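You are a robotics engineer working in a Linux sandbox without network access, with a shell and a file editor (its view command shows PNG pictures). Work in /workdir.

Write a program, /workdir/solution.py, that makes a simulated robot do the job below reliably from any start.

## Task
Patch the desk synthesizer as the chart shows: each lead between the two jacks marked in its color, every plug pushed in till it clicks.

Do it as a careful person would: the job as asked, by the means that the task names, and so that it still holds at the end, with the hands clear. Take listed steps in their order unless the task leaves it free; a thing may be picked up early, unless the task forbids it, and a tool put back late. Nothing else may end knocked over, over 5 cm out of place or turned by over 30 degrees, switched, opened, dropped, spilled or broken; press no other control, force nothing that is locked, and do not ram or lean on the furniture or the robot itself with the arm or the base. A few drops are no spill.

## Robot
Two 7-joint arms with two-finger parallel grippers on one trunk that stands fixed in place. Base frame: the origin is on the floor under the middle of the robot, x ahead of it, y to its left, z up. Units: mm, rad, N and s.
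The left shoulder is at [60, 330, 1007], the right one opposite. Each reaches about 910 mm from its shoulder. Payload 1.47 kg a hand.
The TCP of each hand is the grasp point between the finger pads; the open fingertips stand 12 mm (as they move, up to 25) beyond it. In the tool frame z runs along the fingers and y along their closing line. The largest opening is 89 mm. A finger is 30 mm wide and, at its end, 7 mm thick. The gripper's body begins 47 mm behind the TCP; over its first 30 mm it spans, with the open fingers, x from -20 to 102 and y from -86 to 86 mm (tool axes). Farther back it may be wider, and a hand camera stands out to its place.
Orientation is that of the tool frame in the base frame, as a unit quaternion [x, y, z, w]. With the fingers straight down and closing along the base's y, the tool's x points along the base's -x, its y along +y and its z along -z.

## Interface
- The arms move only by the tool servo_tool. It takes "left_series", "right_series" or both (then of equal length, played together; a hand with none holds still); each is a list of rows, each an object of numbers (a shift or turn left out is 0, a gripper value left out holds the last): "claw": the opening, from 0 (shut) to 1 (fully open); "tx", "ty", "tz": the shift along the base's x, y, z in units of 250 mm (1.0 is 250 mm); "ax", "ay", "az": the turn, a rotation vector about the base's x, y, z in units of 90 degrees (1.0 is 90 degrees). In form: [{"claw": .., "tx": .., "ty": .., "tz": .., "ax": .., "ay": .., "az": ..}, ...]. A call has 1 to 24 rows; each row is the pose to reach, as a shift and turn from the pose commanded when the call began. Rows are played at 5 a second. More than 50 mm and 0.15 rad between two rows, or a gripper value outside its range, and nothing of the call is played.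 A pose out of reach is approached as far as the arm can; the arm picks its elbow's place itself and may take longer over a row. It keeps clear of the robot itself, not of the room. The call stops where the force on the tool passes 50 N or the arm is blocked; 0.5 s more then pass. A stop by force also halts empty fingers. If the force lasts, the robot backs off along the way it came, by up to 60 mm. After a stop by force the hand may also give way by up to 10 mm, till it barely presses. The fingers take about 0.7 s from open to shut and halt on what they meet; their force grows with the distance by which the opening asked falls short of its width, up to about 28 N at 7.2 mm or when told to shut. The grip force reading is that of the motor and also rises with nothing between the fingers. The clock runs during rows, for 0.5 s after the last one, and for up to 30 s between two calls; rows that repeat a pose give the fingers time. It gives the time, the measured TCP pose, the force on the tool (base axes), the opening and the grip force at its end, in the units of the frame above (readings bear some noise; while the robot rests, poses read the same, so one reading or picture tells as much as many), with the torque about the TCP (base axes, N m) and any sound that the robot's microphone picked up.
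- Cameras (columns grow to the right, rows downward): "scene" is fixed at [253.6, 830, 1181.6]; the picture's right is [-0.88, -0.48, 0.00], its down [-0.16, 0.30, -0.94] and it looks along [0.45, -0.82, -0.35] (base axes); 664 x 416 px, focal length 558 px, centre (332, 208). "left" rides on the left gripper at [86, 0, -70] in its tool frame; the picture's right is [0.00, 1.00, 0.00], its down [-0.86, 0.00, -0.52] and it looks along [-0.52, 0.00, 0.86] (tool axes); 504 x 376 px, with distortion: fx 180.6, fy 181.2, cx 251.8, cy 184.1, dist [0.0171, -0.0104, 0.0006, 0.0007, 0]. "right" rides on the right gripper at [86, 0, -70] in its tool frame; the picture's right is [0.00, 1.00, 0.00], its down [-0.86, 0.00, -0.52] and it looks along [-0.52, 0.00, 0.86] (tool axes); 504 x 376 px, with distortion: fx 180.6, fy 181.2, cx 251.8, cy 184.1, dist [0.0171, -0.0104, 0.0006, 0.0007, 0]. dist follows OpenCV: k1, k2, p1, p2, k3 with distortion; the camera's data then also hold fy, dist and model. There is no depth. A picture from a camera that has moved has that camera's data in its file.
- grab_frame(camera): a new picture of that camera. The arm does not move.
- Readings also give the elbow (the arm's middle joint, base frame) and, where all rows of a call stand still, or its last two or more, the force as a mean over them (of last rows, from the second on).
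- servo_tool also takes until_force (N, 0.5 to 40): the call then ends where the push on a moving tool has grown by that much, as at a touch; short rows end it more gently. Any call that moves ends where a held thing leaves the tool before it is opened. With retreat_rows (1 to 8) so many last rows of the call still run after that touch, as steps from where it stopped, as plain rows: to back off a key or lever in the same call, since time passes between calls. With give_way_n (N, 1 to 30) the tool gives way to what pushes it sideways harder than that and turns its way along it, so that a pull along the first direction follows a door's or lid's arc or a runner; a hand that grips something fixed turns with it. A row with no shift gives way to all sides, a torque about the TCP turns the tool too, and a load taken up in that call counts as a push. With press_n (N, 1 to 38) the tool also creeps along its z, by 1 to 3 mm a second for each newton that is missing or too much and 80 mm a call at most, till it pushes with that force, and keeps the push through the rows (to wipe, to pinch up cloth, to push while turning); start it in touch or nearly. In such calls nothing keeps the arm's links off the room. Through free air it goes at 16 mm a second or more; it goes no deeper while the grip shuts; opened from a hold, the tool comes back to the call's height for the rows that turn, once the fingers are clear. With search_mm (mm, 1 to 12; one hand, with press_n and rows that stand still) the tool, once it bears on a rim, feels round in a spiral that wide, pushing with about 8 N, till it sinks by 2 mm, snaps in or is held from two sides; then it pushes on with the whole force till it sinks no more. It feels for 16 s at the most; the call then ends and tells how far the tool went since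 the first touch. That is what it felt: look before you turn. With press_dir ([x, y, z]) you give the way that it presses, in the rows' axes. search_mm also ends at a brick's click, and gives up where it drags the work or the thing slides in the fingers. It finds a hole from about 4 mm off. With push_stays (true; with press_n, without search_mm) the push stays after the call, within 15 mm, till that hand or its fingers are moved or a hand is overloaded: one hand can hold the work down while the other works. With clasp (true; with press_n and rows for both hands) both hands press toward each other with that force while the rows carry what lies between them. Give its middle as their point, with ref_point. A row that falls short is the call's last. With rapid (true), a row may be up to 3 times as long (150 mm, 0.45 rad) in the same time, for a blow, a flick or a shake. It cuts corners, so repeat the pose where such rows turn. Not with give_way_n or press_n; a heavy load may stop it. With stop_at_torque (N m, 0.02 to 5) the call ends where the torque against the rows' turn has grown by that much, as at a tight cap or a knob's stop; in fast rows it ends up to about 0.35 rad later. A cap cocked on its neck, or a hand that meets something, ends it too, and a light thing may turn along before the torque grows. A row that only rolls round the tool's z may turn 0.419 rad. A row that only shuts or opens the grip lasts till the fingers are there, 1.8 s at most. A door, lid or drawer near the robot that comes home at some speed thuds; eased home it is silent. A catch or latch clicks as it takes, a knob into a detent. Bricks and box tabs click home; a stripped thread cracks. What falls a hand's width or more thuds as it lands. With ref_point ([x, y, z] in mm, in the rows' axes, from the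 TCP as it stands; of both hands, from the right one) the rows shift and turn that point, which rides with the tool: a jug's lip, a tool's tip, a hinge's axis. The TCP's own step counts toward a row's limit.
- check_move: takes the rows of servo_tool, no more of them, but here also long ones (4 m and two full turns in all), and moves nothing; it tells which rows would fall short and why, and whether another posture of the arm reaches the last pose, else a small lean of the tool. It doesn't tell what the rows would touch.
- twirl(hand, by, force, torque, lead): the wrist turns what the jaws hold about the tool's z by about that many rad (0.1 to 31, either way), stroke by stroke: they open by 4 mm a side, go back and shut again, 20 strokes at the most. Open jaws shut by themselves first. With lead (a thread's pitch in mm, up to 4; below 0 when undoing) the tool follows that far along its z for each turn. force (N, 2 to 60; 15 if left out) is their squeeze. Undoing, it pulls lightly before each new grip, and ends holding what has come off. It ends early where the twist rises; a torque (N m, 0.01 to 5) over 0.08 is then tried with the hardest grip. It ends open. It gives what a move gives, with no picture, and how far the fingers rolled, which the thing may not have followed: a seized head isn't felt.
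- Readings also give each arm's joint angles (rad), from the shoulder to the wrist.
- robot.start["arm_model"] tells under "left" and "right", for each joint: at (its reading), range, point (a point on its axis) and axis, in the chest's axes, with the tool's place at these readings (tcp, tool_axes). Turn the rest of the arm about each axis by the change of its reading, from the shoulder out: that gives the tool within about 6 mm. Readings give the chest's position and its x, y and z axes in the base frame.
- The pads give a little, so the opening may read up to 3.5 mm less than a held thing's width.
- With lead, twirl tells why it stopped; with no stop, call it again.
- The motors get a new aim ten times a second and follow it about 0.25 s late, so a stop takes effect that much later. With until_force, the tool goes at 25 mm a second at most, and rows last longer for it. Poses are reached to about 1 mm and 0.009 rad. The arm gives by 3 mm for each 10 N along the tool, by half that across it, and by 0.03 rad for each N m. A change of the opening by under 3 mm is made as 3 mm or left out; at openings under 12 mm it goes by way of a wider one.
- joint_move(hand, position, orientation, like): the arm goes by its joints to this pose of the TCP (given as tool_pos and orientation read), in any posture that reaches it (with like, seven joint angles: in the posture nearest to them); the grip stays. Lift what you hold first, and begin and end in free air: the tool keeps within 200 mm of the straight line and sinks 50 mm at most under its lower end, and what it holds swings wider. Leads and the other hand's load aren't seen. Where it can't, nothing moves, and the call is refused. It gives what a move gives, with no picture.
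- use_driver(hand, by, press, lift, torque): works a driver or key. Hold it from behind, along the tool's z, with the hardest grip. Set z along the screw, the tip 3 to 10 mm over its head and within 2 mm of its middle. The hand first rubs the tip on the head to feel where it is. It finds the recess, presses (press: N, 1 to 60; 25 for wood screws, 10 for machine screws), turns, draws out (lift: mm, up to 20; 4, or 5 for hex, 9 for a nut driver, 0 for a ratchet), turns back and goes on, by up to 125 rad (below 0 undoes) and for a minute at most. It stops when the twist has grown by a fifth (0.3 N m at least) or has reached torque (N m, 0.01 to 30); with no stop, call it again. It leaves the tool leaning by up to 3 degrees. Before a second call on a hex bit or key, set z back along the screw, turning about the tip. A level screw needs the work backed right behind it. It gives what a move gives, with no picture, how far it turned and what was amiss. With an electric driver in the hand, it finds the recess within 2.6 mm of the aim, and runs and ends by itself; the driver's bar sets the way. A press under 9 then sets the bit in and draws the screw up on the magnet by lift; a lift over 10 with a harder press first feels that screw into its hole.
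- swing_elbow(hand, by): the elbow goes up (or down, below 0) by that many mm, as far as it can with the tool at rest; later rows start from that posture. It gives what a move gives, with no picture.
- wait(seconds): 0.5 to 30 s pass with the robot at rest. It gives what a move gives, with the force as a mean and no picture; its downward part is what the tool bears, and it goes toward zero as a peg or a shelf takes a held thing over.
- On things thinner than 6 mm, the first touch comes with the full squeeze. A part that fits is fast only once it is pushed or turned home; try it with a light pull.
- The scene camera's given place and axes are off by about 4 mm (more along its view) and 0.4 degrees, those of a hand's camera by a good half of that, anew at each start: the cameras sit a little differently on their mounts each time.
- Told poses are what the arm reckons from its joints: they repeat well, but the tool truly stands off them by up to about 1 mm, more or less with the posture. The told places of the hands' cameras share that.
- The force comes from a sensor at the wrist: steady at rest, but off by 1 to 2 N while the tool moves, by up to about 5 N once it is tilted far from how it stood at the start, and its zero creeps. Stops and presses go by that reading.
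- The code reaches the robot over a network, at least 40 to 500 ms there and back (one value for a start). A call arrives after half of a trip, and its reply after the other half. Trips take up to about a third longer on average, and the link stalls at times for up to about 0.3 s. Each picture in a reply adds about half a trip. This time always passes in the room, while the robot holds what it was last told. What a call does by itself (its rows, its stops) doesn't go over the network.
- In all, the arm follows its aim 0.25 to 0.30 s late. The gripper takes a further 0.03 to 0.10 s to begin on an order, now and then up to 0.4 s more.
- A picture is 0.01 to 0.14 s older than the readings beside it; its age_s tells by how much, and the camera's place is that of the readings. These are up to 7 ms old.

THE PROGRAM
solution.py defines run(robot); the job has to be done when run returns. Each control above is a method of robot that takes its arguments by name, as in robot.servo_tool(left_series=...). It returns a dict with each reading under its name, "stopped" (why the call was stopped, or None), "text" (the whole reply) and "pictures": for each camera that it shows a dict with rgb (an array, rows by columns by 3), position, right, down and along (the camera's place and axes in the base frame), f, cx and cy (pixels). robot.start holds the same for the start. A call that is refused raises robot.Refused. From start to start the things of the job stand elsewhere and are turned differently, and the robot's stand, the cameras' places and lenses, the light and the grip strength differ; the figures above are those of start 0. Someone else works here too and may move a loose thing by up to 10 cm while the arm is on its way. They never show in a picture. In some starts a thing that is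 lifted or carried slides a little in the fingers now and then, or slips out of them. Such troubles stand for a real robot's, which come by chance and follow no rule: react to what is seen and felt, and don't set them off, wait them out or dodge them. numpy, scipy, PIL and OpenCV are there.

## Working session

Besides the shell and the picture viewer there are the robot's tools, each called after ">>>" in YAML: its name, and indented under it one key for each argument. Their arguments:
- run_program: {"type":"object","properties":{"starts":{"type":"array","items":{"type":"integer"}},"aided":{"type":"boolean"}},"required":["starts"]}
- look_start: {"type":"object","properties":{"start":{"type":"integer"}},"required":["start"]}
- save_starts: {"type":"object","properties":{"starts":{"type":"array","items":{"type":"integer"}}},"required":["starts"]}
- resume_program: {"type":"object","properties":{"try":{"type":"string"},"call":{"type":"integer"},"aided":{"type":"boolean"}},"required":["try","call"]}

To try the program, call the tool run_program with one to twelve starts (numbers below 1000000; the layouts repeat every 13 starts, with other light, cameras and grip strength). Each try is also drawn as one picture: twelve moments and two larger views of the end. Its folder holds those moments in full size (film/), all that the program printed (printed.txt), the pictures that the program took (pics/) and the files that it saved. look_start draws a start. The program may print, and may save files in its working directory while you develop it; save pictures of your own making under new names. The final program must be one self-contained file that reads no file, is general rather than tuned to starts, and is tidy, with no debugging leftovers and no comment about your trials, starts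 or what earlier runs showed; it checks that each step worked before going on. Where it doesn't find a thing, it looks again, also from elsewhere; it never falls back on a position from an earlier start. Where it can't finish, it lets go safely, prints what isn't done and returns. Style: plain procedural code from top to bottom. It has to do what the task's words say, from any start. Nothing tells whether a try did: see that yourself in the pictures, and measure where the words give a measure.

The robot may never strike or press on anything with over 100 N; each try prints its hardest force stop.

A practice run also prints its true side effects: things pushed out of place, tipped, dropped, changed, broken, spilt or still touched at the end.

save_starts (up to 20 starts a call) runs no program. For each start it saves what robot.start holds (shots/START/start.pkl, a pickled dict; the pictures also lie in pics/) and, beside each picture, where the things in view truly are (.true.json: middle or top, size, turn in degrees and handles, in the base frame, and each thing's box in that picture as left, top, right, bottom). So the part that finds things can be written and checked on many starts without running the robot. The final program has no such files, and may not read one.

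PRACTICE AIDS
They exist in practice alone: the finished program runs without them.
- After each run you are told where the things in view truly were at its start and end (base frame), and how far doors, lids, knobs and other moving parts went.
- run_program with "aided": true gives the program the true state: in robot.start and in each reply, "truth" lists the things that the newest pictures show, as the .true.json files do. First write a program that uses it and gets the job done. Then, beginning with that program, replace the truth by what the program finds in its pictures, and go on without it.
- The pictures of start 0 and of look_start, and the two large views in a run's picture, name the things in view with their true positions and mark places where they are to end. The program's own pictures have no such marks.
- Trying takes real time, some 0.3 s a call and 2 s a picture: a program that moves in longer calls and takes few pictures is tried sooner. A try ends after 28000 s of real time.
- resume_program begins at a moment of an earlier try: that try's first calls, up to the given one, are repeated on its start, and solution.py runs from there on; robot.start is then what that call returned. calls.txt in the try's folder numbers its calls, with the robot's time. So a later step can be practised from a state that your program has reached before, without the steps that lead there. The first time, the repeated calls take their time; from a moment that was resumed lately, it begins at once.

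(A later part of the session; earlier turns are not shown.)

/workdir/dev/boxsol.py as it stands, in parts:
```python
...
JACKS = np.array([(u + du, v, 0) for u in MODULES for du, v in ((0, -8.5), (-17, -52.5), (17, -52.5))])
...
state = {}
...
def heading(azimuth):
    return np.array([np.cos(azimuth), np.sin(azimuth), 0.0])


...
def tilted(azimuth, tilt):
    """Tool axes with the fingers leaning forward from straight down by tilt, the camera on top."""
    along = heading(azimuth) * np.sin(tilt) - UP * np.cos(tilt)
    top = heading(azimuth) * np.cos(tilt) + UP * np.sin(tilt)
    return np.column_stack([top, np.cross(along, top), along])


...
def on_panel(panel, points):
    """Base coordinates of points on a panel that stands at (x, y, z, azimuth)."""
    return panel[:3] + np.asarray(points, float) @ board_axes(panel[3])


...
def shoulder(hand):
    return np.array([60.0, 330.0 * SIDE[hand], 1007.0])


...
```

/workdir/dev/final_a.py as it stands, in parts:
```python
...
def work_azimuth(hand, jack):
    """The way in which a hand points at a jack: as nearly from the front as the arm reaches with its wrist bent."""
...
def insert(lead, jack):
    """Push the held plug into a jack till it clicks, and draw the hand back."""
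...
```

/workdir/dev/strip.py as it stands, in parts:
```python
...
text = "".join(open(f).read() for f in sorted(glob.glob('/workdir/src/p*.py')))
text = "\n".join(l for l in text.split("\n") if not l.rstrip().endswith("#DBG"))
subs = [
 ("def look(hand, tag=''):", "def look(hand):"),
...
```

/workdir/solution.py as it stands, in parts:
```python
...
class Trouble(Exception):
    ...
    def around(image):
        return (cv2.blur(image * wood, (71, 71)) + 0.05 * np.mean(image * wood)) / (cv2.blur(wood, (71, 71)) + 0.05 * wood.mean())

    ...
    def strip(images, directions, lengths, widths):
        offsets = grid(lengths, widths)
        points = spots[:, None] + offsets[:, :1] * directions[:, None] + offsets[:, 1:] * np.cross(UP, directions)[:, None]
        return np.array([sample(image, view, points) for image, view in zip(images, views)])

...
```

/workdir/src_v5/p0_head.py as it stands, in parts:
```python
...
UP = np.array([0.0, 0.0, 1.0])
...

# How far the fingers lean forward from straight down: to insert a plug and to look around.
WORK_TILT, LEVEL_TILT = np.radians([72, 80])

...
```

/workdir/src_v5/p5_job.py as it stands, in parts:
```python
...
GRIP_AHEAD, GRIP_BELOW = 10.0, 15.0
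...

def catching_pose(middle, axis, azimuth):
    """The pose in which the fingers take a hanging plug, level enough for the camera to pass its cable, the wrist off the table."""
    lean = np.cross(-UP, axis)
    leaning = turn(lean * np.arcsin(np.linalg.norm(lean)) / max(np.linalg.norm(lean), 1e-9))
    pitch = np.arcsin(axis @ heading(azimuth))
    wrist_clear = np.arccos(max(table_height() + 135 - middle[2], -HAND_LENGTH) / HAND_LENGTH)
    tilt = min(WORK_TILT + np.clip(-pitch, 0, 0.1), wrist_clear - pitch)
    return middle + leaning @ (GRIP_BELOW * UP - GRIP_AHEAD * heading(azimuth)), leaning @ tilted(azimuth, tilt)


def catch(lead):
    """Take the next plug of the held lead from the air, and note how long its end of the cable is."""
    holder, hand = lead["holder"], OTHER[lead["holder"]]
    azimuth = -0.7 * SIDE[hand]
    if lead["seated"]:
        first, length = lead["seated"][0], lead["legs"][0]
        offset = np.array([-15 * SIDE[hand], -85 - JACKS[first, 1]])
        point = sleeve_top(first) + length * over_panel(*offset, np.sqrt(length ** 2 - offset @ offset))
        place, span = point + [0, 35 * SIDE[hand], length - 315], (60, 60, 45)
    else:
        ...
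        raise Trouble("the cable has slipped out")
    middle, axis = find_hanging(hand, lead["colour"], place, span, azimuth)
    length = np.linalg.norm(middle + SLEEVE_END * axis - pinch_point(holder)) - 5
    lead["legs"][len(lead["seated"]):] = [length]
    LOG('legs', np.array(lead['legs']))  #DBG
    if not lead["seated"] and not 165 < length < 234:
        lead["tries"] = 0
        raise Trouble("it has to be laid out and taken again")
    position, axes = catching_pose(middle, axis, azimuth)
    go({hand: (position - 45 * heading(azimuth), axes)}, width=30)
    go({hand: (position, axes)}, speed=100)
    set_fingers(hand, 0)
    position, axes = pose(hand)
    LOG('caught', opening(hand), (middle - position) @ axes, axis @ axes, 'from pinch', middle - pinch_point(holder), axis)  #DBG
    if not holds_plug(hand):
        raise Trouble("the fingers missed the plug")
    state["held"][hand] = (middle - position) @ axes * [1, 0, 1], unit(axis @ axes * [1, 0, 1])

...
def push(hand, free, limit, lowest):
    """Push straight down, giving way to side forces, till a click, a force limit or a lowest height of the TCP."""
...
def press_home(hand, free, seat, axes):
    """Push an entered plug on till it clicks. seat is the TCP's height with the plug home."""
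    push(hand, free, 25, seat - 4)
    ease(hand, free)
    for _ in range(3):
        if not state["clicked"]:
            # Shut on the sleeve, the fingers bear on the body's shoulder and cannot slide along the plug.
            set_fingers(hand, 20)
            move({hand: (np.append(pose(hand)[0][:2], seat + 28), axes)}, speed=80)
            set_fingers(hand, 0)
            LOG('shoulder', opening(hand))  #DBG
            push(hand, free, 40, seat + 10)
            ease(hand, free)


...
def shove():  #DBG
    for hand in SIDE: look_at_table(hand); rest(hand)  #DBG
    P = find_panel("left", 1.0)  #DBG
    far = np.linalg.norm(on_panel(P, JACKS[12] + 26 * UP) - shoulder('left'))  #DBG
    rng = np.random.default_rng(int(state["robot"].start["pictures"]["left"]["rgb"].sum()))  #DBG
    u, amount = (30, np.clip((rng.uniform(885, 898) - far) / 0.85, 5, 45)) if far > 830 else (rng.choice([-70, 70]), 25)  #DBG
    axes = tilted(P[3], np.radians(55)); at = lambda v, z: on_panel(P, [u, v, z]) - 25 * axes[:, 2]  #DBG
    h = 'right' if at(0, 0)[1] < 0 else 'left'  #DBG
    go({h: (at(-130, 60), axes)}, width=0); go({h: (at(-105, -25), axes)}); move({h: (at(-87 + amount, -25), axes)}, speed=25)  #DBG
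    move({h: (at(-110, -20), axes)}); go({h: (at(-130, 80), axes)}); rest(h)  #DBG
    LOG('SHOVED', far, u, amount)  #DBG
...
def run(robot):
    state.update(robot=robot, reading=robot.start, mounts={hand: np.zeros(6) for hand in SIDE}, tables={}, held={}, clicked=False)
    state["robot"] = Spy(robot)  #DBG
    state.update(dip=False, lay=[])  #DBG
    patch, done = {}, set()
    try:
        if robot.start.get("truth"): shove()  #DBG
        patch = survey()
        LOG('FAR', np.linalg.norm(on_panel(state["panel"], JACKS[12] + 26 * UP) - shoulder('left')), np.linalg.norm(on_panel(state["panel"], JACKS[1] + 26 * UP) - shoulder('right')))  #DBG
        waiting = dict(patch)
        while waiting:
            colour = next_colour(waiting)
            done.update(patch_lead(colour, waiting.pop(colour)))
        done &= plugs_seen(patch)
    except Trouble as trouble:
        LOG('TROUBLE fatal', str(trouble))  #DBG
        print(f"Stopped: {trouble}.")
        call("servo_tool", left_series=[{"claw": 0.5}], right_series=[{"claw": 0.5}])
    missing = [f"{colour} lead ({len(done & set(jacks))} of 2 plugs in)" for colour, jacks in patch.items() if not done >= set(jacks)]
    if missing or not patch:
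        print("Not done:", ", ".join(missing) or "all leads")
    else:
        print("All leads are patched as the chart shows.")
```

```bash
cd /workdir && cat > /tmp/r.py <<'EOF'
import sys; sys.path.insert(0,'/workdir/dev')
import numpy as np, kin, final_a as S
print(kin.M['left']['range'])
q0=np.array([1.0,1.35,-0.4,1.0,0.6,-0.45,-0.05])
for x,y,az in ((666,-105,3),(680,-100,12),(700,-100,3),(700,-100,12),(720,-100,12),(745,-60,12)):
    S.state['panel']=np.array([x,y,796.4,np.radians(az)])
    hole=S.on_panel(S.state['panel'],S.JACKS[12]); a0=S.work_azimuth('left',12)
    print(x,y,az,'|',round(np.linalg.norm(hole+26*S.UP-S.shoulder('left'))),'chosen',round(np.degrees(a0)-az,1))
    q=q0
    for rel in range(-44,-19,4):
        a=np.radians(az+rel)
        p=hole+25.5*S.UP-10*S.heading(a)-3*S.UP
        q,r=kin.ik('left',p,S.tilted(a,np.radians(69)),q,0.3)
        way=hole+26*S.UP-S.shoulder('left'); along=S.tilted(a,S.WORK_TILT)[:,2]
        P=kin.fk('left',q,True)[2]
        print('   ',rel,round(r,1),q.round(2),'model',round(np.hypot(way@along-258,np.linalg.norm(np.cross(way,along))+76)),'elbow z',P[3][2].round())
EOF
python /tmp/r.py
```

```text
[[-3.05433, 3.05433], [-2.02458, 2.05949], [-3.05433, 3.05433], [-0.05236, 3.15905], [-3.05433, 3.05433], [-1.65806, 3.10669], [-3.05433, 3.05433]]
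666 -105 3 | 852 chosen -34.5
    -44 0.0 [ 0.84  1.22 -0.1   1.26  0.08 -0.54  0.05] model 612 elbow z 1059.0
    -40 0.0 [ 0.93  1.24 -0.2   1.25  0.27 -0.52  0.02] model 618 elbow z 1055.0
    -36 0.0 [ 1.03  1.27 -0.31  1.22  0.47 -0.48 -0.01] model 627 elbow z 1047.0
    -32 0.0 [ 1.15  1.33 -0.47  1.17  0.69 -0.41 -0.02] model 638 elbow z 1033.0
    -28 0.0 [ 1.29  1.43 -0.75  1.14  0.9  -0.28  0.09] model 650 elbow z 1009.0
    -24 0.0 [ 1.41  1.57 -1.04  1.14  0.98 -0.12  0.33] model 664 elbow z 981.0
    -20 0.0 [ 1.46  1.67 -1.24  1.14  0.97  0.03  0.56] model 678 elbow z 960.0
680 -100 12 | 873 chosen -43.0
    -44 0.0 [ 0.97  1.35 -0.32  1.04  0.5  -0.4  -0.05] model 646 elbow z 1022.0
    -40 0.0 [ 1.1   1.42 -0.56  1.    0.73 -0.31  0.01] model 656 elbow z 1006.0
    -36 0.0 [ 1.22  1.53 -0.88  0.99  0.87 -0.18  0.22] model 668 elbow z 985.0
    -32 0.0 [ 1.3   1.63 -1.12  1.    0.9  -0.05  0.46] model 681 elbow z 966.0
    -28 0.0 [ 1.34  1.71 -1.29  0.99  0.89  0.08  0.67] model 696 elbow z 952.0
    -24 0.0 [ 1.35  1.76 -1.42  0.97  0.85  0.19  0.84] model 711 elbow z 944.0
    -20 0.0 [ 1.34  1.79 -1.51  0.92  0.81  0.31  0.98] model 726 elbow z 940.0
700 -100 3 | 873 chosen -34.5
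    -44 0.0 [ 0.75  1.3  -0.04  1.1   0.02 -0.46  0.03] model 633 elbow z 1035.0
    -40 0.0 [ 0.85  1.31 -0.16  1.09  0.22 -0.44  0.01] model 636 elbow z 1032.0
    -36 0.0 [ 0.96  1.34 -0.31  1.06  0.43 -0.4  -0.  ] model 644 elbow z 1024.0
    -32 0.0 [ 1.08  1.4  -0.52  1.02  0.65 -0.33  0.04] model 654 elbow z 1010.0
    -28 0.0 [ 1.2   1.5  -0.81  1.    0.81 -0.21  0.21] model 665 elbow z 991.0
    -24 0.0 [ 1.29  1.61 -1.07  1.01  0.87 -0.08  0.43] model 678 elbow z 971.0
    -20 0.0 [ 1.33  1.69 -1.25  1.    0.87  0.04  0.64] model 692 elbow z 956.0
700 -100 12 | 888 chosen -43.0
    -44 0.0 [ 0.94  1.43 -0.36  0.89  0.52 -0.32 -0.05] model 659 elbow z 999.0
    -40 0.0 [ 1.06  1.51 -0.66  0.87  0.71 -0.23  0.1 ] model 669 elbow z 985.0
    -36 0.0 [ 1.16  1.59 -0.96  0.87  0.8  -0.12  0.34] model 680 elbow z 970.0
    -32 0.0 [ 1.21  1.67 -1.17  0.88  0.82 -0.    0.57] model 693 elbow z 958.0
    -28 0.0 [ 1.24  1.73 -1.33  0.86  0.8   0.11  0.76] model 707 elbow z 949.0
    -24 0.0 [ 1.24  1.76 -1.44  0.83  0.76  0.23  0.92] model 722 elbow z 945.0
    -20 0.0 [ 1.22  1.78 -1.53  0.76  0.71  0.35  1.06] model 737 elbow z 943.0
720 -100 12 | 903 chosen -41.0
    -44 0.0 [ 0.9   1.55 -0.48  0.68  0.54 -0.21  0.03] model 672 elbow z 968.0
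    -40 0.0 [ 1.    1.6  -0.8   0.69  0.65 -0.13  0.28] model 681 elbow z 961.0
    -36 0.0 [ 1.06  1.66 -1.05  0.71  0.69 -0.04  0.52] model 692 elbow z 955.0
    -32 0.0 [ 1.09  1.71 -1.23  0.71  0.69  0.06  0.72] model 705 elbow z 950.0
    -28 0.0 [ 1.1   1.74 -1.36  0.68  0.66  0.16  0.9 ] model 719 elbow z 947.0
    -24 0.0 [ 1.08  1.76 -1.46  0.61  0.61  0.29  1.05] model 733 elbow z 947.0
    -20 0.2 [ 0.97  1.69 -1.22  0.4   0.07  0.44  1.36] model 749 elbow z 954.0
745 -60 12 | 898 chosen -39.0
    -44 0.0 [ 0.76  1.46 -0.2   0.79  0.33 -0.3  -0.07] model 662 elbow z 989.0
    -40 0.0 [ 0.88  1.51 -0.48  0.77  0.54 -0.24  0.05] model 669 elbow z 979.0
    -36 0.0 [ 0.98  1.58 -0.8   0.77  0.67 -0.15  0.27] model 679 elbow z 968.0
    -32 0.0 [ 1.05  1.64 -1.05  0.78  0.72 -0.05  0.5 ] model 690 elbow z 959.0
    -28 0.0 [ 1.08  1.7  -1.23  0.77  0.72  0.05  0.7 ] model 703 elbow z 952.0
    -24 0.0 [ 1.09  1.74 -1.36  0.75  0.69  0.16  0.88] model 717 elbow z 948.0
    -20 0.0 [ 1.08  1.76 -1.46  0.68  0.65  0.28  1.03] model 732 elbow z 946.0
```

```bash
cd /workdir && python - <<'EOF'
p='src/p5_job.py'; t=open(p).read()
def sub(a,b):
    global t
    assert t.count(a)==1,(a,t.count(a)); t=t.replace(a,b)
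sub('''def catching_pose(middle, axis, azimuth):
    """The pose in which the fingers take a hanging plug, level enough for the camera to pass its cable, the wrist off the table."""
''','''def catching_pose(middle, axis, azimuth, steep):
    """The pose in which the fingers take a hanging plug, level enough for the camera to pass its cable, the wrist off the table."""
''')
sub('''    tilt = min(WORK_TILT + np.clip(-pitch, 0, 0.1), wrist_clear - pitch)
    return middle + leaning @ (GRIP_BELOW * UP - GRIP_AHEAD * heading(azimuth)), leaning @ tilted(azimuth, tilt)
''','''    tilt, below = (STEEP_TILT, GRIP_BELOW + 2) if steep else (WORK_TILT + np.clip(-pitch, 0, 0.1), GRIP_BELOW)
    axes = leaning @ tilted(azimuth, min(tilt, wrist_clear - pitch))
    return middle + leaning @ (below * UP - GRIP_AHEAD * heading(azimuth)), axes
''')
sub('''def catch(lead):
    """Take the next plug of the held lead from the air, and note how long its end of the cable is."""''',
'''def catch(lead, jack):
    """Take the held lead's next plug from the air, ready for a jack, and note how long its end of the cable is."""''')
sub('''    position, axes = catching_pose(middle, axis, azimuth)
''','''    # At a back jack that is reached from the side, the box under the hand stands over the case and has to clear it.
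    steep = jack % 3 == 0 and abs(work_azimuth(hand, jack) - state["panel"][3]) > 0.5
    position, axes = catching_pose(middle, axis, azimuth, steep)
''')
sub("                    catch(lead)\n","                    catch(lead, jack)\n")
sub("seat + 28), axes)}, speed=80)","seat + 32), axes)}, speed=80)")
sub('''    push(hand, free, 25, seat - 4)
''','''    if state['force_shoulder'] and state['lead']['seated'][-1] != 12: seat -= 0.001; push(hand, free, 5, seat + 6)  #DBG
    else: push(hand, free, 25, seat - 4)  #DBG
    if False:  #DBG
        pass  #DBG
    push(hand, free, 25, seat - 4)
''')
# keep the real line only for the final build
sub('''    if False:  #DBG
        pass  #DBG
    push(hand, free, 25, seat - 4)
''','''    #FINAL push(hand, free, 25, seat - 4)
''')
sub("state.update(dip=False, lay=[])  #DBG","state.update(dip=False, lay=[], force_shoulder=bool(robot.start.get('truth')))  #DBG")
sub("u, amount = (30, np.clip((rng.uniform(885, 898) - far) / 0.85, 5, 45)) if far > 830 else (rng.choice([-70, 70]), 25)  #DBG",
    "u, amount = 120, rng.uniform(15, 32)  #DBG")
open(p,'w').write(t)
p='src/p0_head.py'; t=open(p).read()
sub('''# How far the fingers lean forward from straight down: to insert a plug and to look around.
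WORK_TILT, LEVEL_TILT = np.radians([72, 80])''','''# How far the fingers lean forward from straight down: to insert a plug over the case or from before it, and to look around.
STEEP_TILT, WORK_TILT, LEVEL_TILT = np.radians([69, 72, 80])''')
open(p,'w').write(t)
p='dev/strip.py'; t=open(p).read()
sub('subs = [','text = text.replace("#FINAL ", "")\nsubs = [')
open(p,'w').write(t)
EOF
sh dev/build.sh; sed -n '/^def press_home/,/^def insert/p' solution.py; df -h /workdir | tail -1
```

```text
def press_home(hand, free, seat, axes):
    """Push an entered plug on till it clicks. seat is the TCP's height with the plug home."""
    if state['force_shoulder'] and state['lead']['seated'][-1] != 12: seat -= 0.001; push(hand, free, 5, seat + 6)  #DBG
    else: push(hand, free, 25, seat - 4)  #DBG
    #FINAL push(hand, free, 25, seat - 4)
    ease(hand, free)
    for _ in range(3):
        if not state["clicked"]:
            # Shut on the sleeve, the fingers bear on the body's shoulder and cannot slide along the plug.
            set_fingers(hand, 20)
            move({hand: (np.append(pose(hand)[0][:2], seat + 32), axes)}, speed=80)
            set_fingers(hand, 0)
            LOG('shoulder', opening(hand))  #DBG
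            push(hand, free, 40, seat + 10)
            ease(hand, free)


def insert(lead, jack):
/dev/vda        252G   12G   70G  15% /
```

>>> run_program:
  starts: [102,115,128,106,119,103,116,112]
  aided: true

```text
start 102: the program ran to its end; ended at 1121 s after 776 calls; force stops 1, the hardest at 50 N; side effects: none; picture: runs/046_start102/film.png
truly, at the start (base frame, mm): red patch lead middle [705.0, 251.0, 743.0]; red plug middle [811.0, 263.0, 746.0], turned -95.0 degrees; red plug middle [808.0, 223.0, 746.0], turned -95.0 degrees; blue patch lead middle [767.0, -477.0, 747.0]; blue plug middle [873.0, -489.0, 746.0], turned -109.0 degrees; blue plug middle [860.0, -527.0, 746.0], turned -109.0 degrees; green patch lead middle [650.0, 121.0, 743.0]; green plug middle [744.0, 171.0, 746.0], turned -73.0 degrees; green plug middle [755.0, 132.0, 746.0], turned -73.0 degrees; yellow patch lead middle [707.0, -413.0, 743.0]; yellow plug middle [792.0, -350.0, 746.0], turned -62.0 degrees; yellow plug middle [811.0, -385.0, 746.0], turned -62.0 degrees; orange patch lead middle [506.0, 299.0, 742.0]; orange plug middle [609.0, 328.0, 746.0], turned -85.0 degrees; orange plug middle [613.0, 288.0, 746.0], turned -85.0 degrees; purple patch lead middle [633.0, -496.0, 743.0]
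truly, at the end (base frame, mm): red patch lead middle [667.0, -57.0, 880.0]; red plug middle [606.0, 43.0, 808.0], turned -116.0 degrees; red plug middle [675.0, -172.0, 808.0], turned -108.0 degrees; blue patch lead middle [679.0, -10.0, 880.0]; blue plug middle [652.0, 31.0, 808.0], turned -57.0 degrees; blue plug middle [614.0, -25.0, 808.0], turned -74.0 degrees; green patch lead middle [693.0, -61.0, 859.0]; green plug middle [667.0, -104.0, 808.0], turned 67.0 degrees; green plug middle [618.0, -58.0, 808.0], turned 58.0 degrees; yellow patch lead middle [690.0, -206.0, 896.0]; yellow plug middle [633.0, -193.0, 809.0], turned -45.0 degrees; yellow plug middle [682.0, -239.0, 808.0], turned -74.0 degrees; orange patch lead middle [660.0, -157.0, 896.0]; orange plug middle [622.0, -92.0, 808.0], turned -123.0 degrees; orange plug middle [637.0, -227.0, 808.0], turned -101.0 degrees; purple patch lead middle [669.0, -159.0, 890.0]
truly, parts that move: wobble knob turns from 0 (shut) to 270 (open) degrees: 0 at the start, 0 to 0 on the way, 0 at the end
All leads are patched as the chart shows.

start 115: the program ran to its end; ended at 1373 s after 758 calls; force stops 1, the hardest at 50 N; side effects: none; picture: runs/046_start115/film.png
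truly, at the start (base frame, mm): red patch lead middle [705.0, 251.0, 743.0]; red plug middle [811.0, 263.0, 746.0], turned -95.0 degrees; red plug middle [808.0, 223.0, 746.0], turned -95.0 degrees; blue patch lead middle [767.0, -477.0, 747.0]; blue plug middle [873.0, -489.0, 746.0], turned -109.0 degrees; blue plug middle [860.0, -527.0, 746.0], turned -109.0 degrees; green patch lead middle [650.0, 121.0, 743.0]; green plug middle [744.0, 171.0, 746.0], turned -73.0 degrees; green plug middle [755.0, 132.0, 746.0], turned -73.0 degrees; yellow patch lead middle [707.0, -413.0, 743.0]; yellow plug middle [792.0, -350.0, 746.0], turned -62.0 degrees; yellow plug middle [811.0, -385.0, 746.0], turned -62.0 degrees; orange patch lead middle [506.0, 299.0, 742.0]; orange plug middle [609.0, 328.0, 746.0], turned -85.0 degrees; orange plug middle [613.0, 288.0, 746.0], turned -85.0 degrees; purple patch lead middle [633.0, -496.0, 743.0]
truly, at the end (base frame, mm): red patch lead middle [666.0, -57.0, 878.0]; red plug middle [605.0, 44.0, 808.0], turned -118.0 degrees; red plug middle [668.0, -172.0, 808.0], turned -110.0 degrees; blue patch lead middle [677.0, -11.0, 877.0]; blue plug middle [650.0, 31.0, 808.0], turned -65.0 degrees; blue plug middle [611.0, -24.0, 808.0], turned -74.0 degrees; green patch lead middle [689.0, -60.0, 868.0]; green plug middle [662.0, -105.0, 808.0], turned 67.0 degrees; green plug middle [614.0, -58.0, 808.0], turned 62.0 degrees; yellow patch lead middle [683.0, -208.0, 896.0]; yellow plug middle [626.0, -193.0, 808.0], turned -60.0 degrees; yellow plug middle [675.0, -240.0, 808.0], turned -75.0 degrees; orange patch lead middle [659.0, -159.0, 893.0]; orange plug middle [629.0, -227.0, 808.0], turned 95.0 degrees; orange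 plug middle [617.0, -92.0, 808.0], turned 47.0 degrees; purple patch lead middle [664.0, -155.0, 891.0]
truly, parts that move: wobble knob turns from 0 (shut) to 270 (open) degrees: 0 at the start, 0 to 0 on the way, 0 at the end; oscillator knob turns from 0 (shut) to 270 (open) degrees: 0 at the start, 0 to 0 on the way, 0 at the end; filter knob turns from 0 (shut) to 270 (open) degrees: 0 at the start, 0 to 0 on the way, 0 at the end; envelope knob turns from 0 (shut) to 270 (open) degrees: 0 at the start, 0 to 0 on the way, 0 at the end
All leads are patched as the chart shows.

start 128: the program ran to its end; ended at 1115 s after 761 calls; force stops 1, the hardest at 50 N; side effects: none; picture: runs/046_start128/film.png
truly, at the start (base frame, mm): red patch lead middle [705.0, 251.0, 743.0]; red plug middle [811.0, 263.0, 746.0], turned -95.0 degrees; red plug middle [808.0, 223.0, 746.0], turned -95.0 degrees; blue patch lead middle [767.0, -477.0, 747.0]; blue plug middle [873.0, -489.0, 746.0], turned -109.0 degrees; blue plug middle [860.0, -527.0, 746.0], turned -109.0 degrees; green patch lead middle [650.0, 121.0, 743.0]; green plug middle [744.0, 171.0, 746.0], turned -73.0 degrees; green plug middle [755.0, 132.0, 746.0], turned -73.0 degrees; yellow patch lead middle [707.0, -413.0, 743.0]; yellow plug middle [792.0, -350.0, 746.0], turned -62.0 degrees; yellow plug middle [811.0, -385.0, 746.0], turned -62.0 degrees; orange patch lead middle [506.0, 299.0, 742.0]; orange plug middle [610.0, 327.0, 746.0], turned -85.0 degrees; orange plug middle [613.0, 288.0, 746.0], turned -85.0 degrees; purple patch lead middle [633.0, -496.0, 743.0]
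truly, at the end (base frame, mm): red patch lead middle [665.0, -57.0, 879.0]; red plug middle [606.0, 43.0, 808.0], turned -117.0 degrees; red plug middle [670.0, -172.0, 808.0], turned -111.0 degrees; blue patch lead middle [677.0, -12.0, 880.0]; blue plug middle [651.0, 31.0, 809.0], turned -67.0 degrees; blue plug middle [612.0, -24.0, 808.0], turned -75.0 degrees; green patch lead middle [690.0, -61.0, 869.0]; green plug middle [664.0, -105.0, 808.0], turned 70.0 degrees; green plug middle [615.0, -58.0, 808.0], turned 57.0 degrees; yellow patch lead middle [678.0, -213.0, 901.0]; yellow plug middle [629.0, -193.0, 808.0], turned -59.0 degrees; yellow plug middle [677.0, -240.0, 808.0], turned -77.0 degrees; orange patch lead middle [661.0, -157.0, 892.0]; orange plug middle [619.0, -92.0, 808.0], turned -133.0 degrees; orange plug middle [632.0, -227.0, 808.0], turned -86.0 degrees; purple patch lead middle [670.0, -150.0, 888.0]
All leads are patched as the chart shows.

start 106: the program ran to its end; ended at 1211 s after 842 calls; force stops 0; side effects: none; picture: runs/046_start106/film.png
truly, at the start (base frame, mm): red patch lead middle [617.0, 180.0, 744.0]; red plug middle [705.0, 243.0, 746.0], turned -63.0 degrees; red plug middle [720.0, 201.0, 746.0], turned -67.0 degrees; blue patch lead middle [739.0, -426.0, 743.0]; blue plug middle [846.0, -426.0, 746.0], turned -101.0 degrees; blue plug middle [839.0, -466.0, 746.0], turned -101.0 degrees; green patch lead middle [659.0, 189.0, 744.0]; green plug middle [760.0, 149.0, 746.0], turned -121.0 degrees; green plug middle [736.0, 119.0, 746.0], turned -123.0 degrees; yellow patch lead middle [644.0, -345.0, 743.0]; yellow plug middle [754.0, -335.0, 746.0], turned -94.0 degrees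; yellow plug middle [743.0, -375.0, 746.0], turned -95.0 degrees; orange patch lead middle [503.0, 379.0, 742.0]; orange plug middle [607.0, 355.0, 746.0], turned -114.0 degrees; orange plug middle [591.0, 318.0, 746.0], turned -114.0 degrees; purple patch lead middle [558.0, -411.0, 743.0]
truly, at the end (base frame, mm): red patch lead middle [693.0, -66.0, 881.0]; red plug middle [642.0, 39.0, 808.0], turned -120.0 degrees; red plug middle [693.0, -180.0, 808.0], turned -113.0 degrees; blue patch lead middle [716.0, -15.0, 876.0]; blue plug middle [644.0, -29.0, 808.0], turned 138.0 degrees; blue plug middle [686.0, 23.0, 808.0], turned 97.0 degrees; green patch lead middle [719.0, -69.0, 863.0]; green plug middle [691.0, -113.0, 808.0], turned 92.0 degrees; green plug middle [645.0, -63.0, 808.0], turned 66.0 degrees; yellow patch lead middle [706.0, -220.0, 899.0]; yellow plug middle [696.0, -248.0, 808.0], turned 115.0 degrees; yellow plug middle [650.0, -199.0, 808.0], turned 90.0 degrees; orange patch lead middle [678.0, -167.0, 897.0]; orange plug middle [652.0, -233.0, 808.0], turned 82.0 degrees; orange plug middle [647.0, -97.0, 808.0], turned 44.0 degrees; purple patch lead middle [684.0, -164.0, 895.0]
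green lead: the fingers missed the cable
green lead: it has to be laid out and taken again
All leads are patched as the chart shows.

start 119: the program ran to its end; ended at 1205 s after 822 calls; force stops 1, the hardest at 50 N; side effects: none; picture: runs/046_start119/film.png
truly, at the start (base frame, mm): red patch lead middle [617.0, 180.0, 744.0]; red plug middle [705.0, 243.0, 746.0], turned -63.0 degrees; red plug middle [720.0, 201.0, 746.0], turned -67.0 degrees; blue patch lead middle [739.0, -426.0, 743.0]; blue plug middle [846.0, -426.0, 746.0], turned -101.0 degrees; blue plug middle [839.0, -466.0, 746.0], turned -101.0 degrees; green patch lead middle [659.0, 189.0, 744.0]; green plug middle [760.0, 149.0, 746.0], turned -121.0 degrees; green plug middle [736.0, 119.0, 746.0], turned -123.0 degrees; yellow patch lead middle [644.0, -345.0, 743.0]; orange patch lead middle [503.0, 379.0, 742.0]; orange plug middle [607.0, 355.0, 746.0], turned -114.0 degrees; orange plug middle [591.0, 318.0, 746.0], turned -114.0 degrees; purple patch lead middle [558.0, -411.0, 743.0]; purple plug middle [662.0, -391.0, 746.0], turned -92.0 degrees; purple plug middle [663.0, -453.0, 746.0], turned -103.0 degrees
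truly, at the end (base frame, mm): red patch lead middle [692.0, -66.0, 878.0]; red plug middle [641.0, 41.0, 808.0], turned -125.0 degrees; red plug middle [685.0, -180.0, 808.0], turned -113.0 degrees; blue patch lead middle [712.0, -17.0, 880.0]; blue plug middle [641.0, -27.0, 808.0], turned 133.0 degrees; blue plug middle [685.0, 24.0, 808.0], turned 102.0 degrees; green patch lead middle [716.0, -71.0, 869.0]; green plug middle [685.0, -112.0, 809.0], turned 84.0 degrees; green plug middle [641.0, -61.0, 809.0], turned 65.0 degrees; yellow patch lead middle [695.0, -223.0, 900.0]; yellow plug middle [685.0, -248.0, 808.0], turned 102.0 degrees; yellow plug middle [641.0, -197.0, 808.0], turned 114.0 degrees; orange patch lead middle [669.0, -166.0, 898.0]; orange plug middle [642.0, -231.0, 808.0], turned 78.0 degrees; orange plug middle [641.0, -95.0, 808.0], turned 45.0 degrees; purple patch lead middle [676.0, -158.0, 897.0]
truly, parts that move: oscillator knob turns from 0 (shut) to 270 (open) degrees: 0 at the start, 0 to 0 on the way, 0 at the end; amplifier knob turns from 0 (shut) to 270 (open) degrees: 0 at the start, 0 to 0 on the way, 0 at the end; wobble knob turns from 0 (shut) to 270 (open) degrees: 0 at the start, 0 to 0 on the way, 0 at the end; envelope knob turns from 0 (shut) to 270 (open) degrees: 0 at the start, 0 to 0 on the way, 0 at the end; filter knob turns from 0 (shut) to 270 (open) degrees: 0 at the start, 0 to 0 on the way, 0 at the end
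green lead: the fingers missed the cable
green lead: it has to be laid out and taken again
All leads are patched as the chart shows.

start 103: the program ran to its end; ended at 1183 s after 757 calls; force stops 0; side effects: none; picture: runs/046_start103/film.png
truly, at the start (base frame, mm): red patch lead middle [547.0, 206.0, 743.0]; red plug middle [651.0, 224.0, 746.0], turned -91.0 degrees; red plug middle [651.0, 184.0, 746.0], turned -91.0 degrees; blue patch lead middle [598.0, -449.0, 743.0]; blue plug middle [699.0, -484.0, 746.0], turned -120.0 degrees; blue plug middle [679.0, -519.0, 746.0], turned -120.0 degrees; green patch lead middle [690.0, 141.0, 743.0]; green plug middle [787.0, 185.0, 746.0], turned -77.0 degrees; green plug middle [796.0, 146.0, 746.0], turned -77.0 degrees; yellow patch lead middle [633.0, -338.0, 743.0]; yellow plug middle [740.0, -329.0, 746.0], turned -96.0 degrees; yellow plug middle [736.0, -369.0, 746.0], turned -96.0 degrees; orange patch lead middle [508.0, 355.0, 742.0]; orange plug middle [615.0, 345.0, 746.0], turned -106.0 degrees; orange plug middle [604.0, 307.0, 746.0], turned -106.0 degrees; purple patch lead middle [689.0, -512.0, 747.0]
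truly, at the end (base frame, mm): red patch lead middle [730.0, -44.0, 875.0]; red plug middle [674.0, 60.0, 808.0], turned -120.0 degrees; red plug middle [727.0, -159.0, 809.0], turned -104.0 degrees; blue patch lead middle [749.0, 4.0, 873.0]; blue plug middle [676.0, -8.0, 808.0], turned 123.0 degrees; blue plug middle [718.0, 45.0, 808.0], turned 117.0 degrees; green patch lead middle [753.0, -46.0, 866.0]; green plug middle [724.0, -91.0, 808.0], turned 72.0 degrees; green plug middle [678.0, -42.0, 808.0], turned 60.0 degrees; yellow patch lead middle [735.0, -205.0, 900.0]; yellow plug middle [730.0, -227.0, 808.0], turned 110.0 degrees; yellow plug middle [683.0, -178.0, 808.0], turned 114.0 degrees; orange patch lead middle [714.0, -145.0, 896.0]; orange plug middle [685.0, -212.0, 808.0], turned 64.0 degrees; orange plug middle [679.0, -76.0, 808.0], turned 52.0 degrees; purple patch lead middle [718.0, -143.0, 897.0]
All leads are patched as the chart shows.

start 116: the program ran to its end; ended at 1091 s after 754 calls; force stops 1, the hardest at 50 N; side effects: none; picture: runs/046_start116/film.png
truly, at the start (base frame, mm): red patch lead middle [547.0, 206.0, 743.0]; red plug middle [651.0, 224.0, 746.0], turned -91.0 degrees; red plug middle [651.0, 184.0, 746.0], turned -91.0 degrees; blue patch lead middle [598.0, -449.0, 743.0]; blue plug middle [699.0, -484.0, 746.0], turned -120.0 degrees; blue plug middle [679.0, -519.0, 746.0], turned -120.0 degrees; green patch lead middle [690.0, 141.0, 743.0]; green plug middle [787.0, 185.0, 746.0], turned -77.0 degrees; green plug middle [796.0, 146.0, 746.0], turned -77.0 degrees; yellow patch lead middle [633.0, -338.0, 743.0]; yellow plug middle [740.0, -329.0, 746.0], turned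 -96.0 degrees; yellow plug middle [736.0, -369.0, 746.0], turned -96.0 degrees; orange patch lead middle [508.0, 355.0, 742.0]; orange plug middle [615.0, 345.0, 746.0], turned -106.0 degrees; orange plug middle [604.0, 307.0, 746.0], turned -106.0 degrees; purple patch lead middle [689.0, -512.0, 747.0]
truly, at the end (base frame, mm): red patch lead middle [730.0, -45.0, 878.0]; red plug middle [674.0, 60.0, 808.0], turned -122.0 degrees; red plug middle [728.0, -159.0, 808.0], turned -111.0 degrees; blue patch lead middle [746.0, 2.0, 874.0]; blue plug middle [719.0, 45.0, 808.0], turned -73.0 degrees; blue plug middle [677.0, -8.0, 809.0], turned -63.0 degrees; green patch lead middle [754.0, -47.0, 870.0]; green plug middle [725.0, -91.0, 809.0], turned 72.0 degrees; green plug middle [679.0, -42.0, 808.0], turned 61.0 degrees; yellow patch lead middle [740.0, -199.0, 896.0]; yellow plug middle [685.0, -178.0, 808.0], turned -66.0 degrees; yellow plug middle [731.0, -227.0, 808.0], turned -74.0 degrees; orange patch lead middle [719.0, -145.0, 894.0]; orange plug middle [687.0, -212.0, 808.0], turned 63.0 degrees; orange plug middle [680.0, -76.0, 808.0], turned 60.0 degrees; purple patch lead middle [715.0, -145.0, 887.0]
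All leads are patched as the chart shows.

start 112: the program ran to its end; ended at 1492 s after 936 calls; force stops 0; side effects: none; picture: runs/046_start112/film.png
truly, at the start (base frame, mm): red patch lead middle [768.0, 152.0, 743.0]; red plug middle [827.0, 146.0, 746.0], turned -56.0 degrees; red plug middle [849.0, 112.0, 746.0], turned -56.0 degrees; blue patch lead middle [737.0, -472.0, 744.0]; blue plug middle [840.0, -512.0, 746.0], turned -123.0 degrees; blue plug middle [804.0, -553.0, 746.0], turned -125.0 degrees; green patch lead middle [630.0, 118.0, 743.0]; green plug middle [721.0, 174.0, 746.0], turned -69.0 degrees; green plug middle [735.0, 137.0, 746.0], turned -69.0 degrees; yellow patch lead middle [644.0, -336.0, 743.0]; yellow plug middle [751.0, -330.0, 746.0], turned -97.0 degrees; yellow plug middle [746.0, -369.0, 746.0], turned -97.0 degrees; orange patch lead middle [756.0, 347.0, 743.0]; orange plug middle [855.0, 306.0, 746.0], turned -124.0 degrees; orange plug middle [833.0, 272.0, 746.0], turned -124.0 degrees; purple patch lead middle [706.0, -440.0, 743.0]
truly, at the end (base frame, mm): red patch lead middle [681.0, -51.0, 875.0]; red plug middle [644.0, 58.0, 809.0], turned -128.0 degrees; red plug middle [669.0, -166.0, 808.0], turned -120.0 degrees; blue patch lead middle [707.0, -2.0, 885.0]; blue plug middle [638.0, -10.0, 808.0], turned 102.0 degrees; blue plug middle [686.0, 37.0, 808.0], turned 110.0 degrees; green patch lead middle [699.0, -62.0, 869.0]; green plug middle [636.0, -44.0, 808.0], turned -111.0 degrees; green plug middle [675.0, -98.0, 808.0], turned -89.0 degrees; yellow patch lead middle [682.0, -206.0, 896.0]; yellow plug middle [664.0, -234.0, 808.0], turned 110.0 degrees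; yellow plug middle [624.0, -179.0, 808.0], turned 117.0 degrees; orange patch lead middle [657.0, -147.0, 897.0]; orange plug middle [633.0, -78.0, 808.0], turned -122.0 degrees; orange plug middle [621.0, -213.0, 808.0], turned -123.0 degrees; purple patch lead middle [664.0, -153.0, 891.0]
green lead: it has to be laid out and taken again
red lead: it has to be laid out and taken again
red lead: it has to be laid out and taken again
All leads are patched as the chart shows.
```

```bash
cd /workdir && grep -H "limit at\|blocked\|SHOVED" runs/046_*/log.txt | cut -c6-150; python - <<'EOF'
import glob,re,ast,numpy as np
rows=[]
for f in sorted(glob.glob('runs/046_start*/log.txt')):
    L=open(f).read().split('\n')
    cur=None; caught=None
    for l in L:
        w=l.split()
        if len(w)<2: continue
        if w[1]=='caught':
            m=re.findall(r'\[[^\]]*\]',l); caught=(ast.literal_eval(m[0]),ast.literal_eval(m[1]))
        if w[1]=='insert':
            cur=dict(f=f[5:17],hand=w[2],jack=int(w[3]),az=float(w[4]),tilt=np.degrees(np.arctan2(-caught[1][0],caught[1][2])),F=[],z=[],sh=[],stops=0,search=0)
            rows.append(cur)
        if cur and w[1]=='push':
            m=re.findall(r'\[[^\]]*\]',l); cur['z'].append(round(ast.literal_eval(m[0])[2],1)); cur['F'].append(ast.literal_eval(m[1])[2])
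        if cur and w[1]=='shoulder': cur['sh'].append((float(w[2]),len(cur['F'])))
        if cur and w[1]=='search': cur['search']+=1
print(len(rows))
for r in rows:
    if r['jack']==12: print(r['f'],r['az'],round(r['tilt'],1),'search',r['search'],list(zip(r['z'],r['F'])),r['sh'])
print('shoulder openings',sorted(s[0] for r in rows for s in r['sh']))
print('count',np.bincount([len(r['sh']) for r in rows]))
print('maxF',sorted(max(r['F'],default=0) for r in rows if r['sh']))
for r in rows:
    if len(r['sh'])>1 or (r['sh'] and min(r['z'][r['sh'][0][1]:])<17): print(r['f'],r['jack'],round(r['tilt'],1),r['sh'],list(zip(r['z'],r['F'])))
EOF
```

```text
046_start102/log.txt:  46.3    ! servo_tool stopped in row 12 (right hand): the force on the tool passed its limit at 50 N (the readin None
046_start102/log.txt:  51.9 SHOVED 854.58 120 18.21
046_start103/log.txt:  56.3 SHOVED 879.07 120 16.37
046_start106/log.txt:  55.4 SHOVED 861.53 120 19.63
046_start112/log.txt:  58.8 SHOVED 832.0 120 17.89
046_start115/log.txt:  58.1    ! servo_tool stopped in row 10 (right hand): the force on the tool passed its limit at 50 N (the readin None
046_start115/log.txt:  64.4 SHOVED 854.5 120 20.97
046_start116/log.txt:  54.2 SHOVED 875.1 120 19.08
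046_start116/log.txt: 566.5    ! servo_tool stopped in row 2 (right hand): the force on the tool passed its limit at 50 N (the reading snap
046_start119/log.txt:  47.7    ! servo_tool stopped in row 11 (right hand): the force on the tool passed its limit at 50 N (the readin None
046_start119/log.txt:  53.4 SHOVED 861.79 120 22.46
046_start128/log.txt:  45.1    ! servo_tool stopped in row 12 (right hand): the force on the tool passed its limit at 50 N (the readin None
046_start128/log.txt:  50.5 SHOVED 850.99 120 30.56
96
046_start102 -38.23 68.8 search 0 [(9.1, 4.8), (5.8, 4.7), (5.3, 8.2), (4.8, 11.1), (4.4, 12.6), (3.6, 16.4), (3.1, 19.3), (-0.9, 17.8)] []
046_start103 -32.25 68.8 search 0 [(6.8, 3.9), (6.1, 5.9), (4.9, 8.6), (4.5, 11.0), (2.0, 11.1), (-0.0, 13.0)] []
046_start106 -33.98 68.8 search 0 [(8.6, 4.6), (5.7, 4.8), (5.4, 6.9), (4.7, 10.0), (4.0, 12.9), (3.6, 14.8), (3.1, 16.9), (-1.0, 16.3)] []
046_start112 -24.6 72.5 search 1 [(7.5, 3.2), (7.4, 7.3), (7.1, 9.4), (6.6, 11.9), (5.9, 14.6), (5.4, 17.8), (5.0, 19.0), (0.7, 19.7)] []
046_start115 -37.52 68.8 search 0 [(7.9, 4.1), (7.4, 6.8), (6.2, 9.9), (5.3, 12.6), (4.8, 14.1), (1.0, 12.7)] []
046_start116 -32.26 68.8 search 0 [(9.9, 5.7), (6.9, 6.1), (6.5, 8.7), (5.9, 12.1), (5.3, 14.7), (4.9, 16.7), (0.4, 14.5)] []
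046_start119 -32.98 68.8 search 1 [(9.2, 0.9), (9.2, 2.9), (9.1, 6.2), (9.1, 8.7), (8.9, 11.9), (8.2, 14.1), (7.7, 15.5), (7.4, 18.7), (6.6, 20.8), (2.8, 19.9)] []
046_start128 -37.72 68.8 search 1 [(5.8, 4.5), (5.8, 7.3), (5.5, 10.6), (4.8, 12.2), (4.4, 15.7), (3.2, 17.5), (2.8, 19.2), (-1.2, 19.7)] []
shoulder openings [2.9, 5.9, 5.9, 5.9, 5.9, 5.9, 6.0, 6.0, 6.0, 6.0, 6.1, 6.1, 6.1, 6.3, 6.3, 6.3, 6.3, 6.3, 6.3, 6.4, 6.4, 6.4, 6.4, 6.4, 6.4, 6.4, 6.4, 6.4, 6.4, 6.4, 6.4, 6.4, 6.4, 6.4, 6.4, 6.4, 6.5, 6.5, 6.7, 6.7, 6.7, 6.7, 6.7, 6.7, 6.7, 6.7, 6.7, 6.7, 6.7, 6.7, 6.7, 6.8, 6.8, 6.8, 6.8, 6.8, 6.8, 6.8, 6.8, 6.8, 6.8, 6.8, 6.8, 6.8, 6.8, 6.8, 6.8, 6.8, 6.8, 6.8, 6.8, 6.9, 6.9, 6.9, 6.9, 6.9, 6.9, 6.9, 6.9, 7.2, 7.2, 7.2, 7.2, 7.3, 7.3, 7.3, 7.3, 7.7]
count [ 9 86  1]
maxF [8.0, 8.0, 8.0, 8.1, 8.2, 8.9, 8.9, 9.1, 9.1, 9.4, 9.7, 10.1, 10.8, 10.8, 10.9, 11.0, 11.0, 12.0, 12.1, 13.1, 13.4, 13.6, 13.7, 13.9, 14.0, 14.1, 14.2, 14.6, 14.8, 14.8, 14.9, 15.7, 15.8, 16.0, 16.3, 16.9, 16.9, 18.1, 18.6, 19.1, 19.1, 19.5, 19.7, 19.9, 20.1, 20.3, 20.4, 20.7, 21.0, 21.5, 21.7, 21.8, 22.0, 22.1, 22.1, 23.0, 23.1, 23.5, 24.1, 24.2, 24.7, 24.9, 25.0, 25.0, 25.2, 25.3, 26.0, 26.2, 26.3, 26.4, 26.6, 27.0, 27.0, 27.2, 27.7, 27.8, 28.1, 28.2, 28.4, 28.6, 28.7, 29.2, 29.2, 29.3, 30.3, 30.6, 40.2]
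046_start102 0 71.9 [(6.8, 0), (2.9, 11)] [(32.1, 4.3), (32.0, 8.9), (31.9, 13.7), (31.8, 17.4), (31.9, 21.1), (31.8, 25.6), (31.7, 28.7), (27.8, 28.9), (27.3, 31.6), (26.8, 37.3), (26.8, 40.2), (32.4, 5.3), (32.2, 9.4), (32.1, 13.0), (31.9, 18.2), (31.8, 21.2), (31.7, 25.9), (29.9, 26.1)]
046_start119 5 74.3 [(6.7, 1)] [(5.8, 5.5), (31.6, 4.7), (31.6, 10.3), (31.6, 13.1), (31.4, 18.7), (31.4, 22.5), (31.2, 27.0), (15.2, 11.9), (14.6, 14.8), (13.7, 18.1)]
```

```bash
cd /workdir && awk '$1>548 && $1<572' runs/046_start116/log.txt | cut -c1-170; cp -r src src_v6; python dev/strip.py && cp solution.py dev/final_b.py && diff dev/final_a.py dev/final_b.py
```

```text
 551.0 down [0.59, 0.68, 10.23] [-0.3, 1.3, 3.3]
 552.1 push [0.49, 0.58, 6.33] [-0.4, 1.2, 4.2]
 553.2 push [0.59, 0.88, 5.63] [-2.8, -0.2, 7.9]
 557.9 shoulder 6.4
 558.9 push [-0.41, 0.58, 32.33] [-0.8, -0.4, 3.3]
 560.0 push [0.49, 0.88, 32.13] [-0.4, 0.1, 7.3]
 561.0 push [0.79, 0.78, 31.93] [-1.3, -0.4, 10.6]
 562.1 push [0.89, 1.08, 31.23] [-1.3, -0.7, 13.0]
 563.2 push [1.29, 1.18, 31.23] [-2.7, -0.8, 17.6]
 564.2 push [1.29, 0.98, 30.83] [-1.8, -0.3, 21.6]
 565.3 push [1.39, 1.08, 30.83] [-3.9, -0.6, 26.0]
 566.5    opening right 6.4 8.0
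 566.5    ! servo_tool stopped in row 2 (right hand): the force on the tool passed its limit at 50 N (the reading snap
 566.5 push [-0.71, 0.18, 21.63] [-2.3, 0.2, -1.8]
1159 lines; longest 139
36,37c36,37
< # How far the fingers lean forward from straight down: to insert a plug and to look around.
< WORK_TILT, LEVEL_TILT = np.radians([72, 80])
---
> # How far the fingers lean forward from straight down: to insert a plug over the case or from before it, and to look around.
> STEEP_TILT, WORK_TILT, LEVEL_TILT = np.radians([69, 72, 80])
883c883
< def catching_pose(middle, axis, azimuth):
---
> def catching_pose(middle, axis, azimuth, steep):
889,890c889,891
<     tilt = min(WORK_TILT + np.clip(-pitch, 0, 0.1), wrist_clear - pitch)
<     return middle + leaning @ (GRIP_BELOW * UP - GRIP_AHEAD * heading(azimuth)), leaning @ tilted(azimuth, tilt)
---
>     tilt, below = (STEEP_TILT, GRIP_BELOW + 2) if steep else (WORK_TILT + np.clip(-pitch, 0, 0.1), GRIP_BELOW)
>     axes = leaning @ tilted(azimuth, min(tilt, wrist_clear - pitch))
>     return middle + leaning @ (below * UP - GRIP_AHEAD * heading(azimuth)), axes
893,894c894,895
< def catch(lead):
<     """Take the next plug of the held lead from the air, and note how long its end of the cable is."""
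---
> def catch(lead, jack):
>     """Take the held lead's next plug from the air, ready for a jack, and note how long its end of the cable is."""
915c916,918
<     position, axes = catching_pose(middle, axis, azimuth)
---
>     # At a back jack that is reached from the side, the box under the hand stands over the case and has to clear it.
>     steep = jack % 3 == 0 and abs(work_azimuth(hand, jack) - state["panel"][3]) > 0.5
>     position, axes = catching_pose(middle, axis, azimuth, steep)
1023c1026
<             move({hand: (np.append(pose(hand)[0][:2], seat + 28), axes)}, speed=80)
---
>             move({hand: (np.append(pose(hand)[0][:2], seat + 32), axes)}, speed=80)
1096c1099
<                     catch(lead)
---
>                     catch(lead, jack)
```

```bash
cd /workdir && python - <<'EOF'
p='src/p0_head.py'; t=open(p).read()
a='''# How far the fingers lean forward from straight down: to insert a plug over the case or from before it, and to look around.'''
b='''# How far the fingers lean forward from straight down: to insert a plug, steeply or as usual, and to look around.'''
assert a in t; open(p,'w').write(t.replace(a,b))
EOF
python dev/strip.py && cp solution.py dev/final_b.py && grep -n "#" solution.py | grep -v "# -----" | cut -c1-160; grep -n "open(\|import\|print(" solution.py; sed -n '/^def press_home/,/^def insert/p;/^def run/,$p' solution.py
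```

```text
1159 lines; longest 139
22:# The panel, from its middle: to the right, to the back, up. Each module has a back jack and two front jacks.
32:# A plug along its axis, from its middle: the end of its sleeve, both ends of its body and its pin's tip.
36:# How far the fingers lean forward from straight down: to insert a plug, steeply or as usual, and to look around.
39:# Hue (degrees) of each lead's colour, and how far from it the hue may lie.
156:    # Orange shares its hue with wood, but is brighter or more saturated than the wood around it.
371:            # A pixel that is burnt out to white may show the plug or not.
387:    # Colour that is missing inside the outline counts in full; colour around it may be a cable behind the plug.
448:    # The fingertips must come down neither on another lead nor on this one's other end.
452:    # The table's edge draws a line too, but the ground on its two sides differs.
469:# Joint angles with the elbow up and the hand bent up from the forearm, or down from it.
472:# From the shoulder to the wrist, and from there to the TCP: along the fingers and across them.
726:# Where a pinched cable lies in the tool frame, and how far from a plug's middle it is best pinched.
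794:        # Drawn out sideways, a cable that runs under the case does not drag it along.
844:        # The arch has caught on a finger. It slides off once its plugs lie straight ahead of the wide open hand.
878:# Where a plug's middle is held for inserting it: ahead of the TCP and below it.
916:    # At a back jack that is reached from the side, the box under the hand stands over the case and has to clear it.
952:        # However short this end is, the holder stays far enough aside and back to leave room for the other hand's camera.
1024:            # Shut on the sleeve, the fingers bear on the body's shoulder and cannot slide along the plug.
1039:    # The fingers centre the plug between them, so only its place along them is in doubt.
9:import itertools
11:import cv2
12:import numpy as np
13:from scipy.optimize import least_squares
14:from scipy.sparse.csgraph import dijkstra
15:from scipy.spatial.distance import cdist
16:from scipy.spatial.transform import Rotation
1106:            print(f"{colour} lead: {trouble}")
1152:        print(f"Stopped: {trouble}.")
1156:        print("Not done:", ", ".join(missing) or "all leads")
1158:        print("All leads are patched as the chart shows.")
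def press_home(hand, free, seat, axes):
    """Push an entered plug on till it clicks. seat is the TCP's height with the plug home."""
    push(hand, free, 25, seat - 4)
    ease(hand, free)
    for _ in range(3):
        if not state["clicked"]:
            # Shut on the sleeve, the fingers bear on the body's shoulder and cannot slide along the plug.
            set_fingers(hand, 20)
            move({hand: (np.append(pose(hand)[0][:2], seat + 32), axes)}, speed=80)
            set_fingers(hand, 0)
            push(hand, free, 40, seat + 10)
            ease(hand, free)


def insert(lead, jack):
def run(robot):
    state.update(robot=robot, reading=robot.start, mounts={hand: np.zeros(6) for hand in SIDE}, tables={}, held={}, clicked=False)
    patch, done = {}, set()
    try:
        patch = survey()
        waiting = dict(patch)
        while waiting:
            colour = next_colour(waiting)
            done.update(patch_lead(colour, waiting.pop(colour)))
        done &= plugs_seen(patch)
    except Trouble as trouble:
        print(f"Stopped: {trouble}.")
        call("servo_tool", left_series=[{"claw": 0.5}], right_series=[{"claw": 0.5}])
    missing = [f"{colour} lead ({len(done & set(jacks))} of 2 plugs in)" for colour, jacks in patch.items() if not done >= set(jacks)]
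    if missing or not patch:
        print("Not done:", ", ".join(missing) or "all leads")
    else:
        print("All leads are patched as the chart shows.")
```

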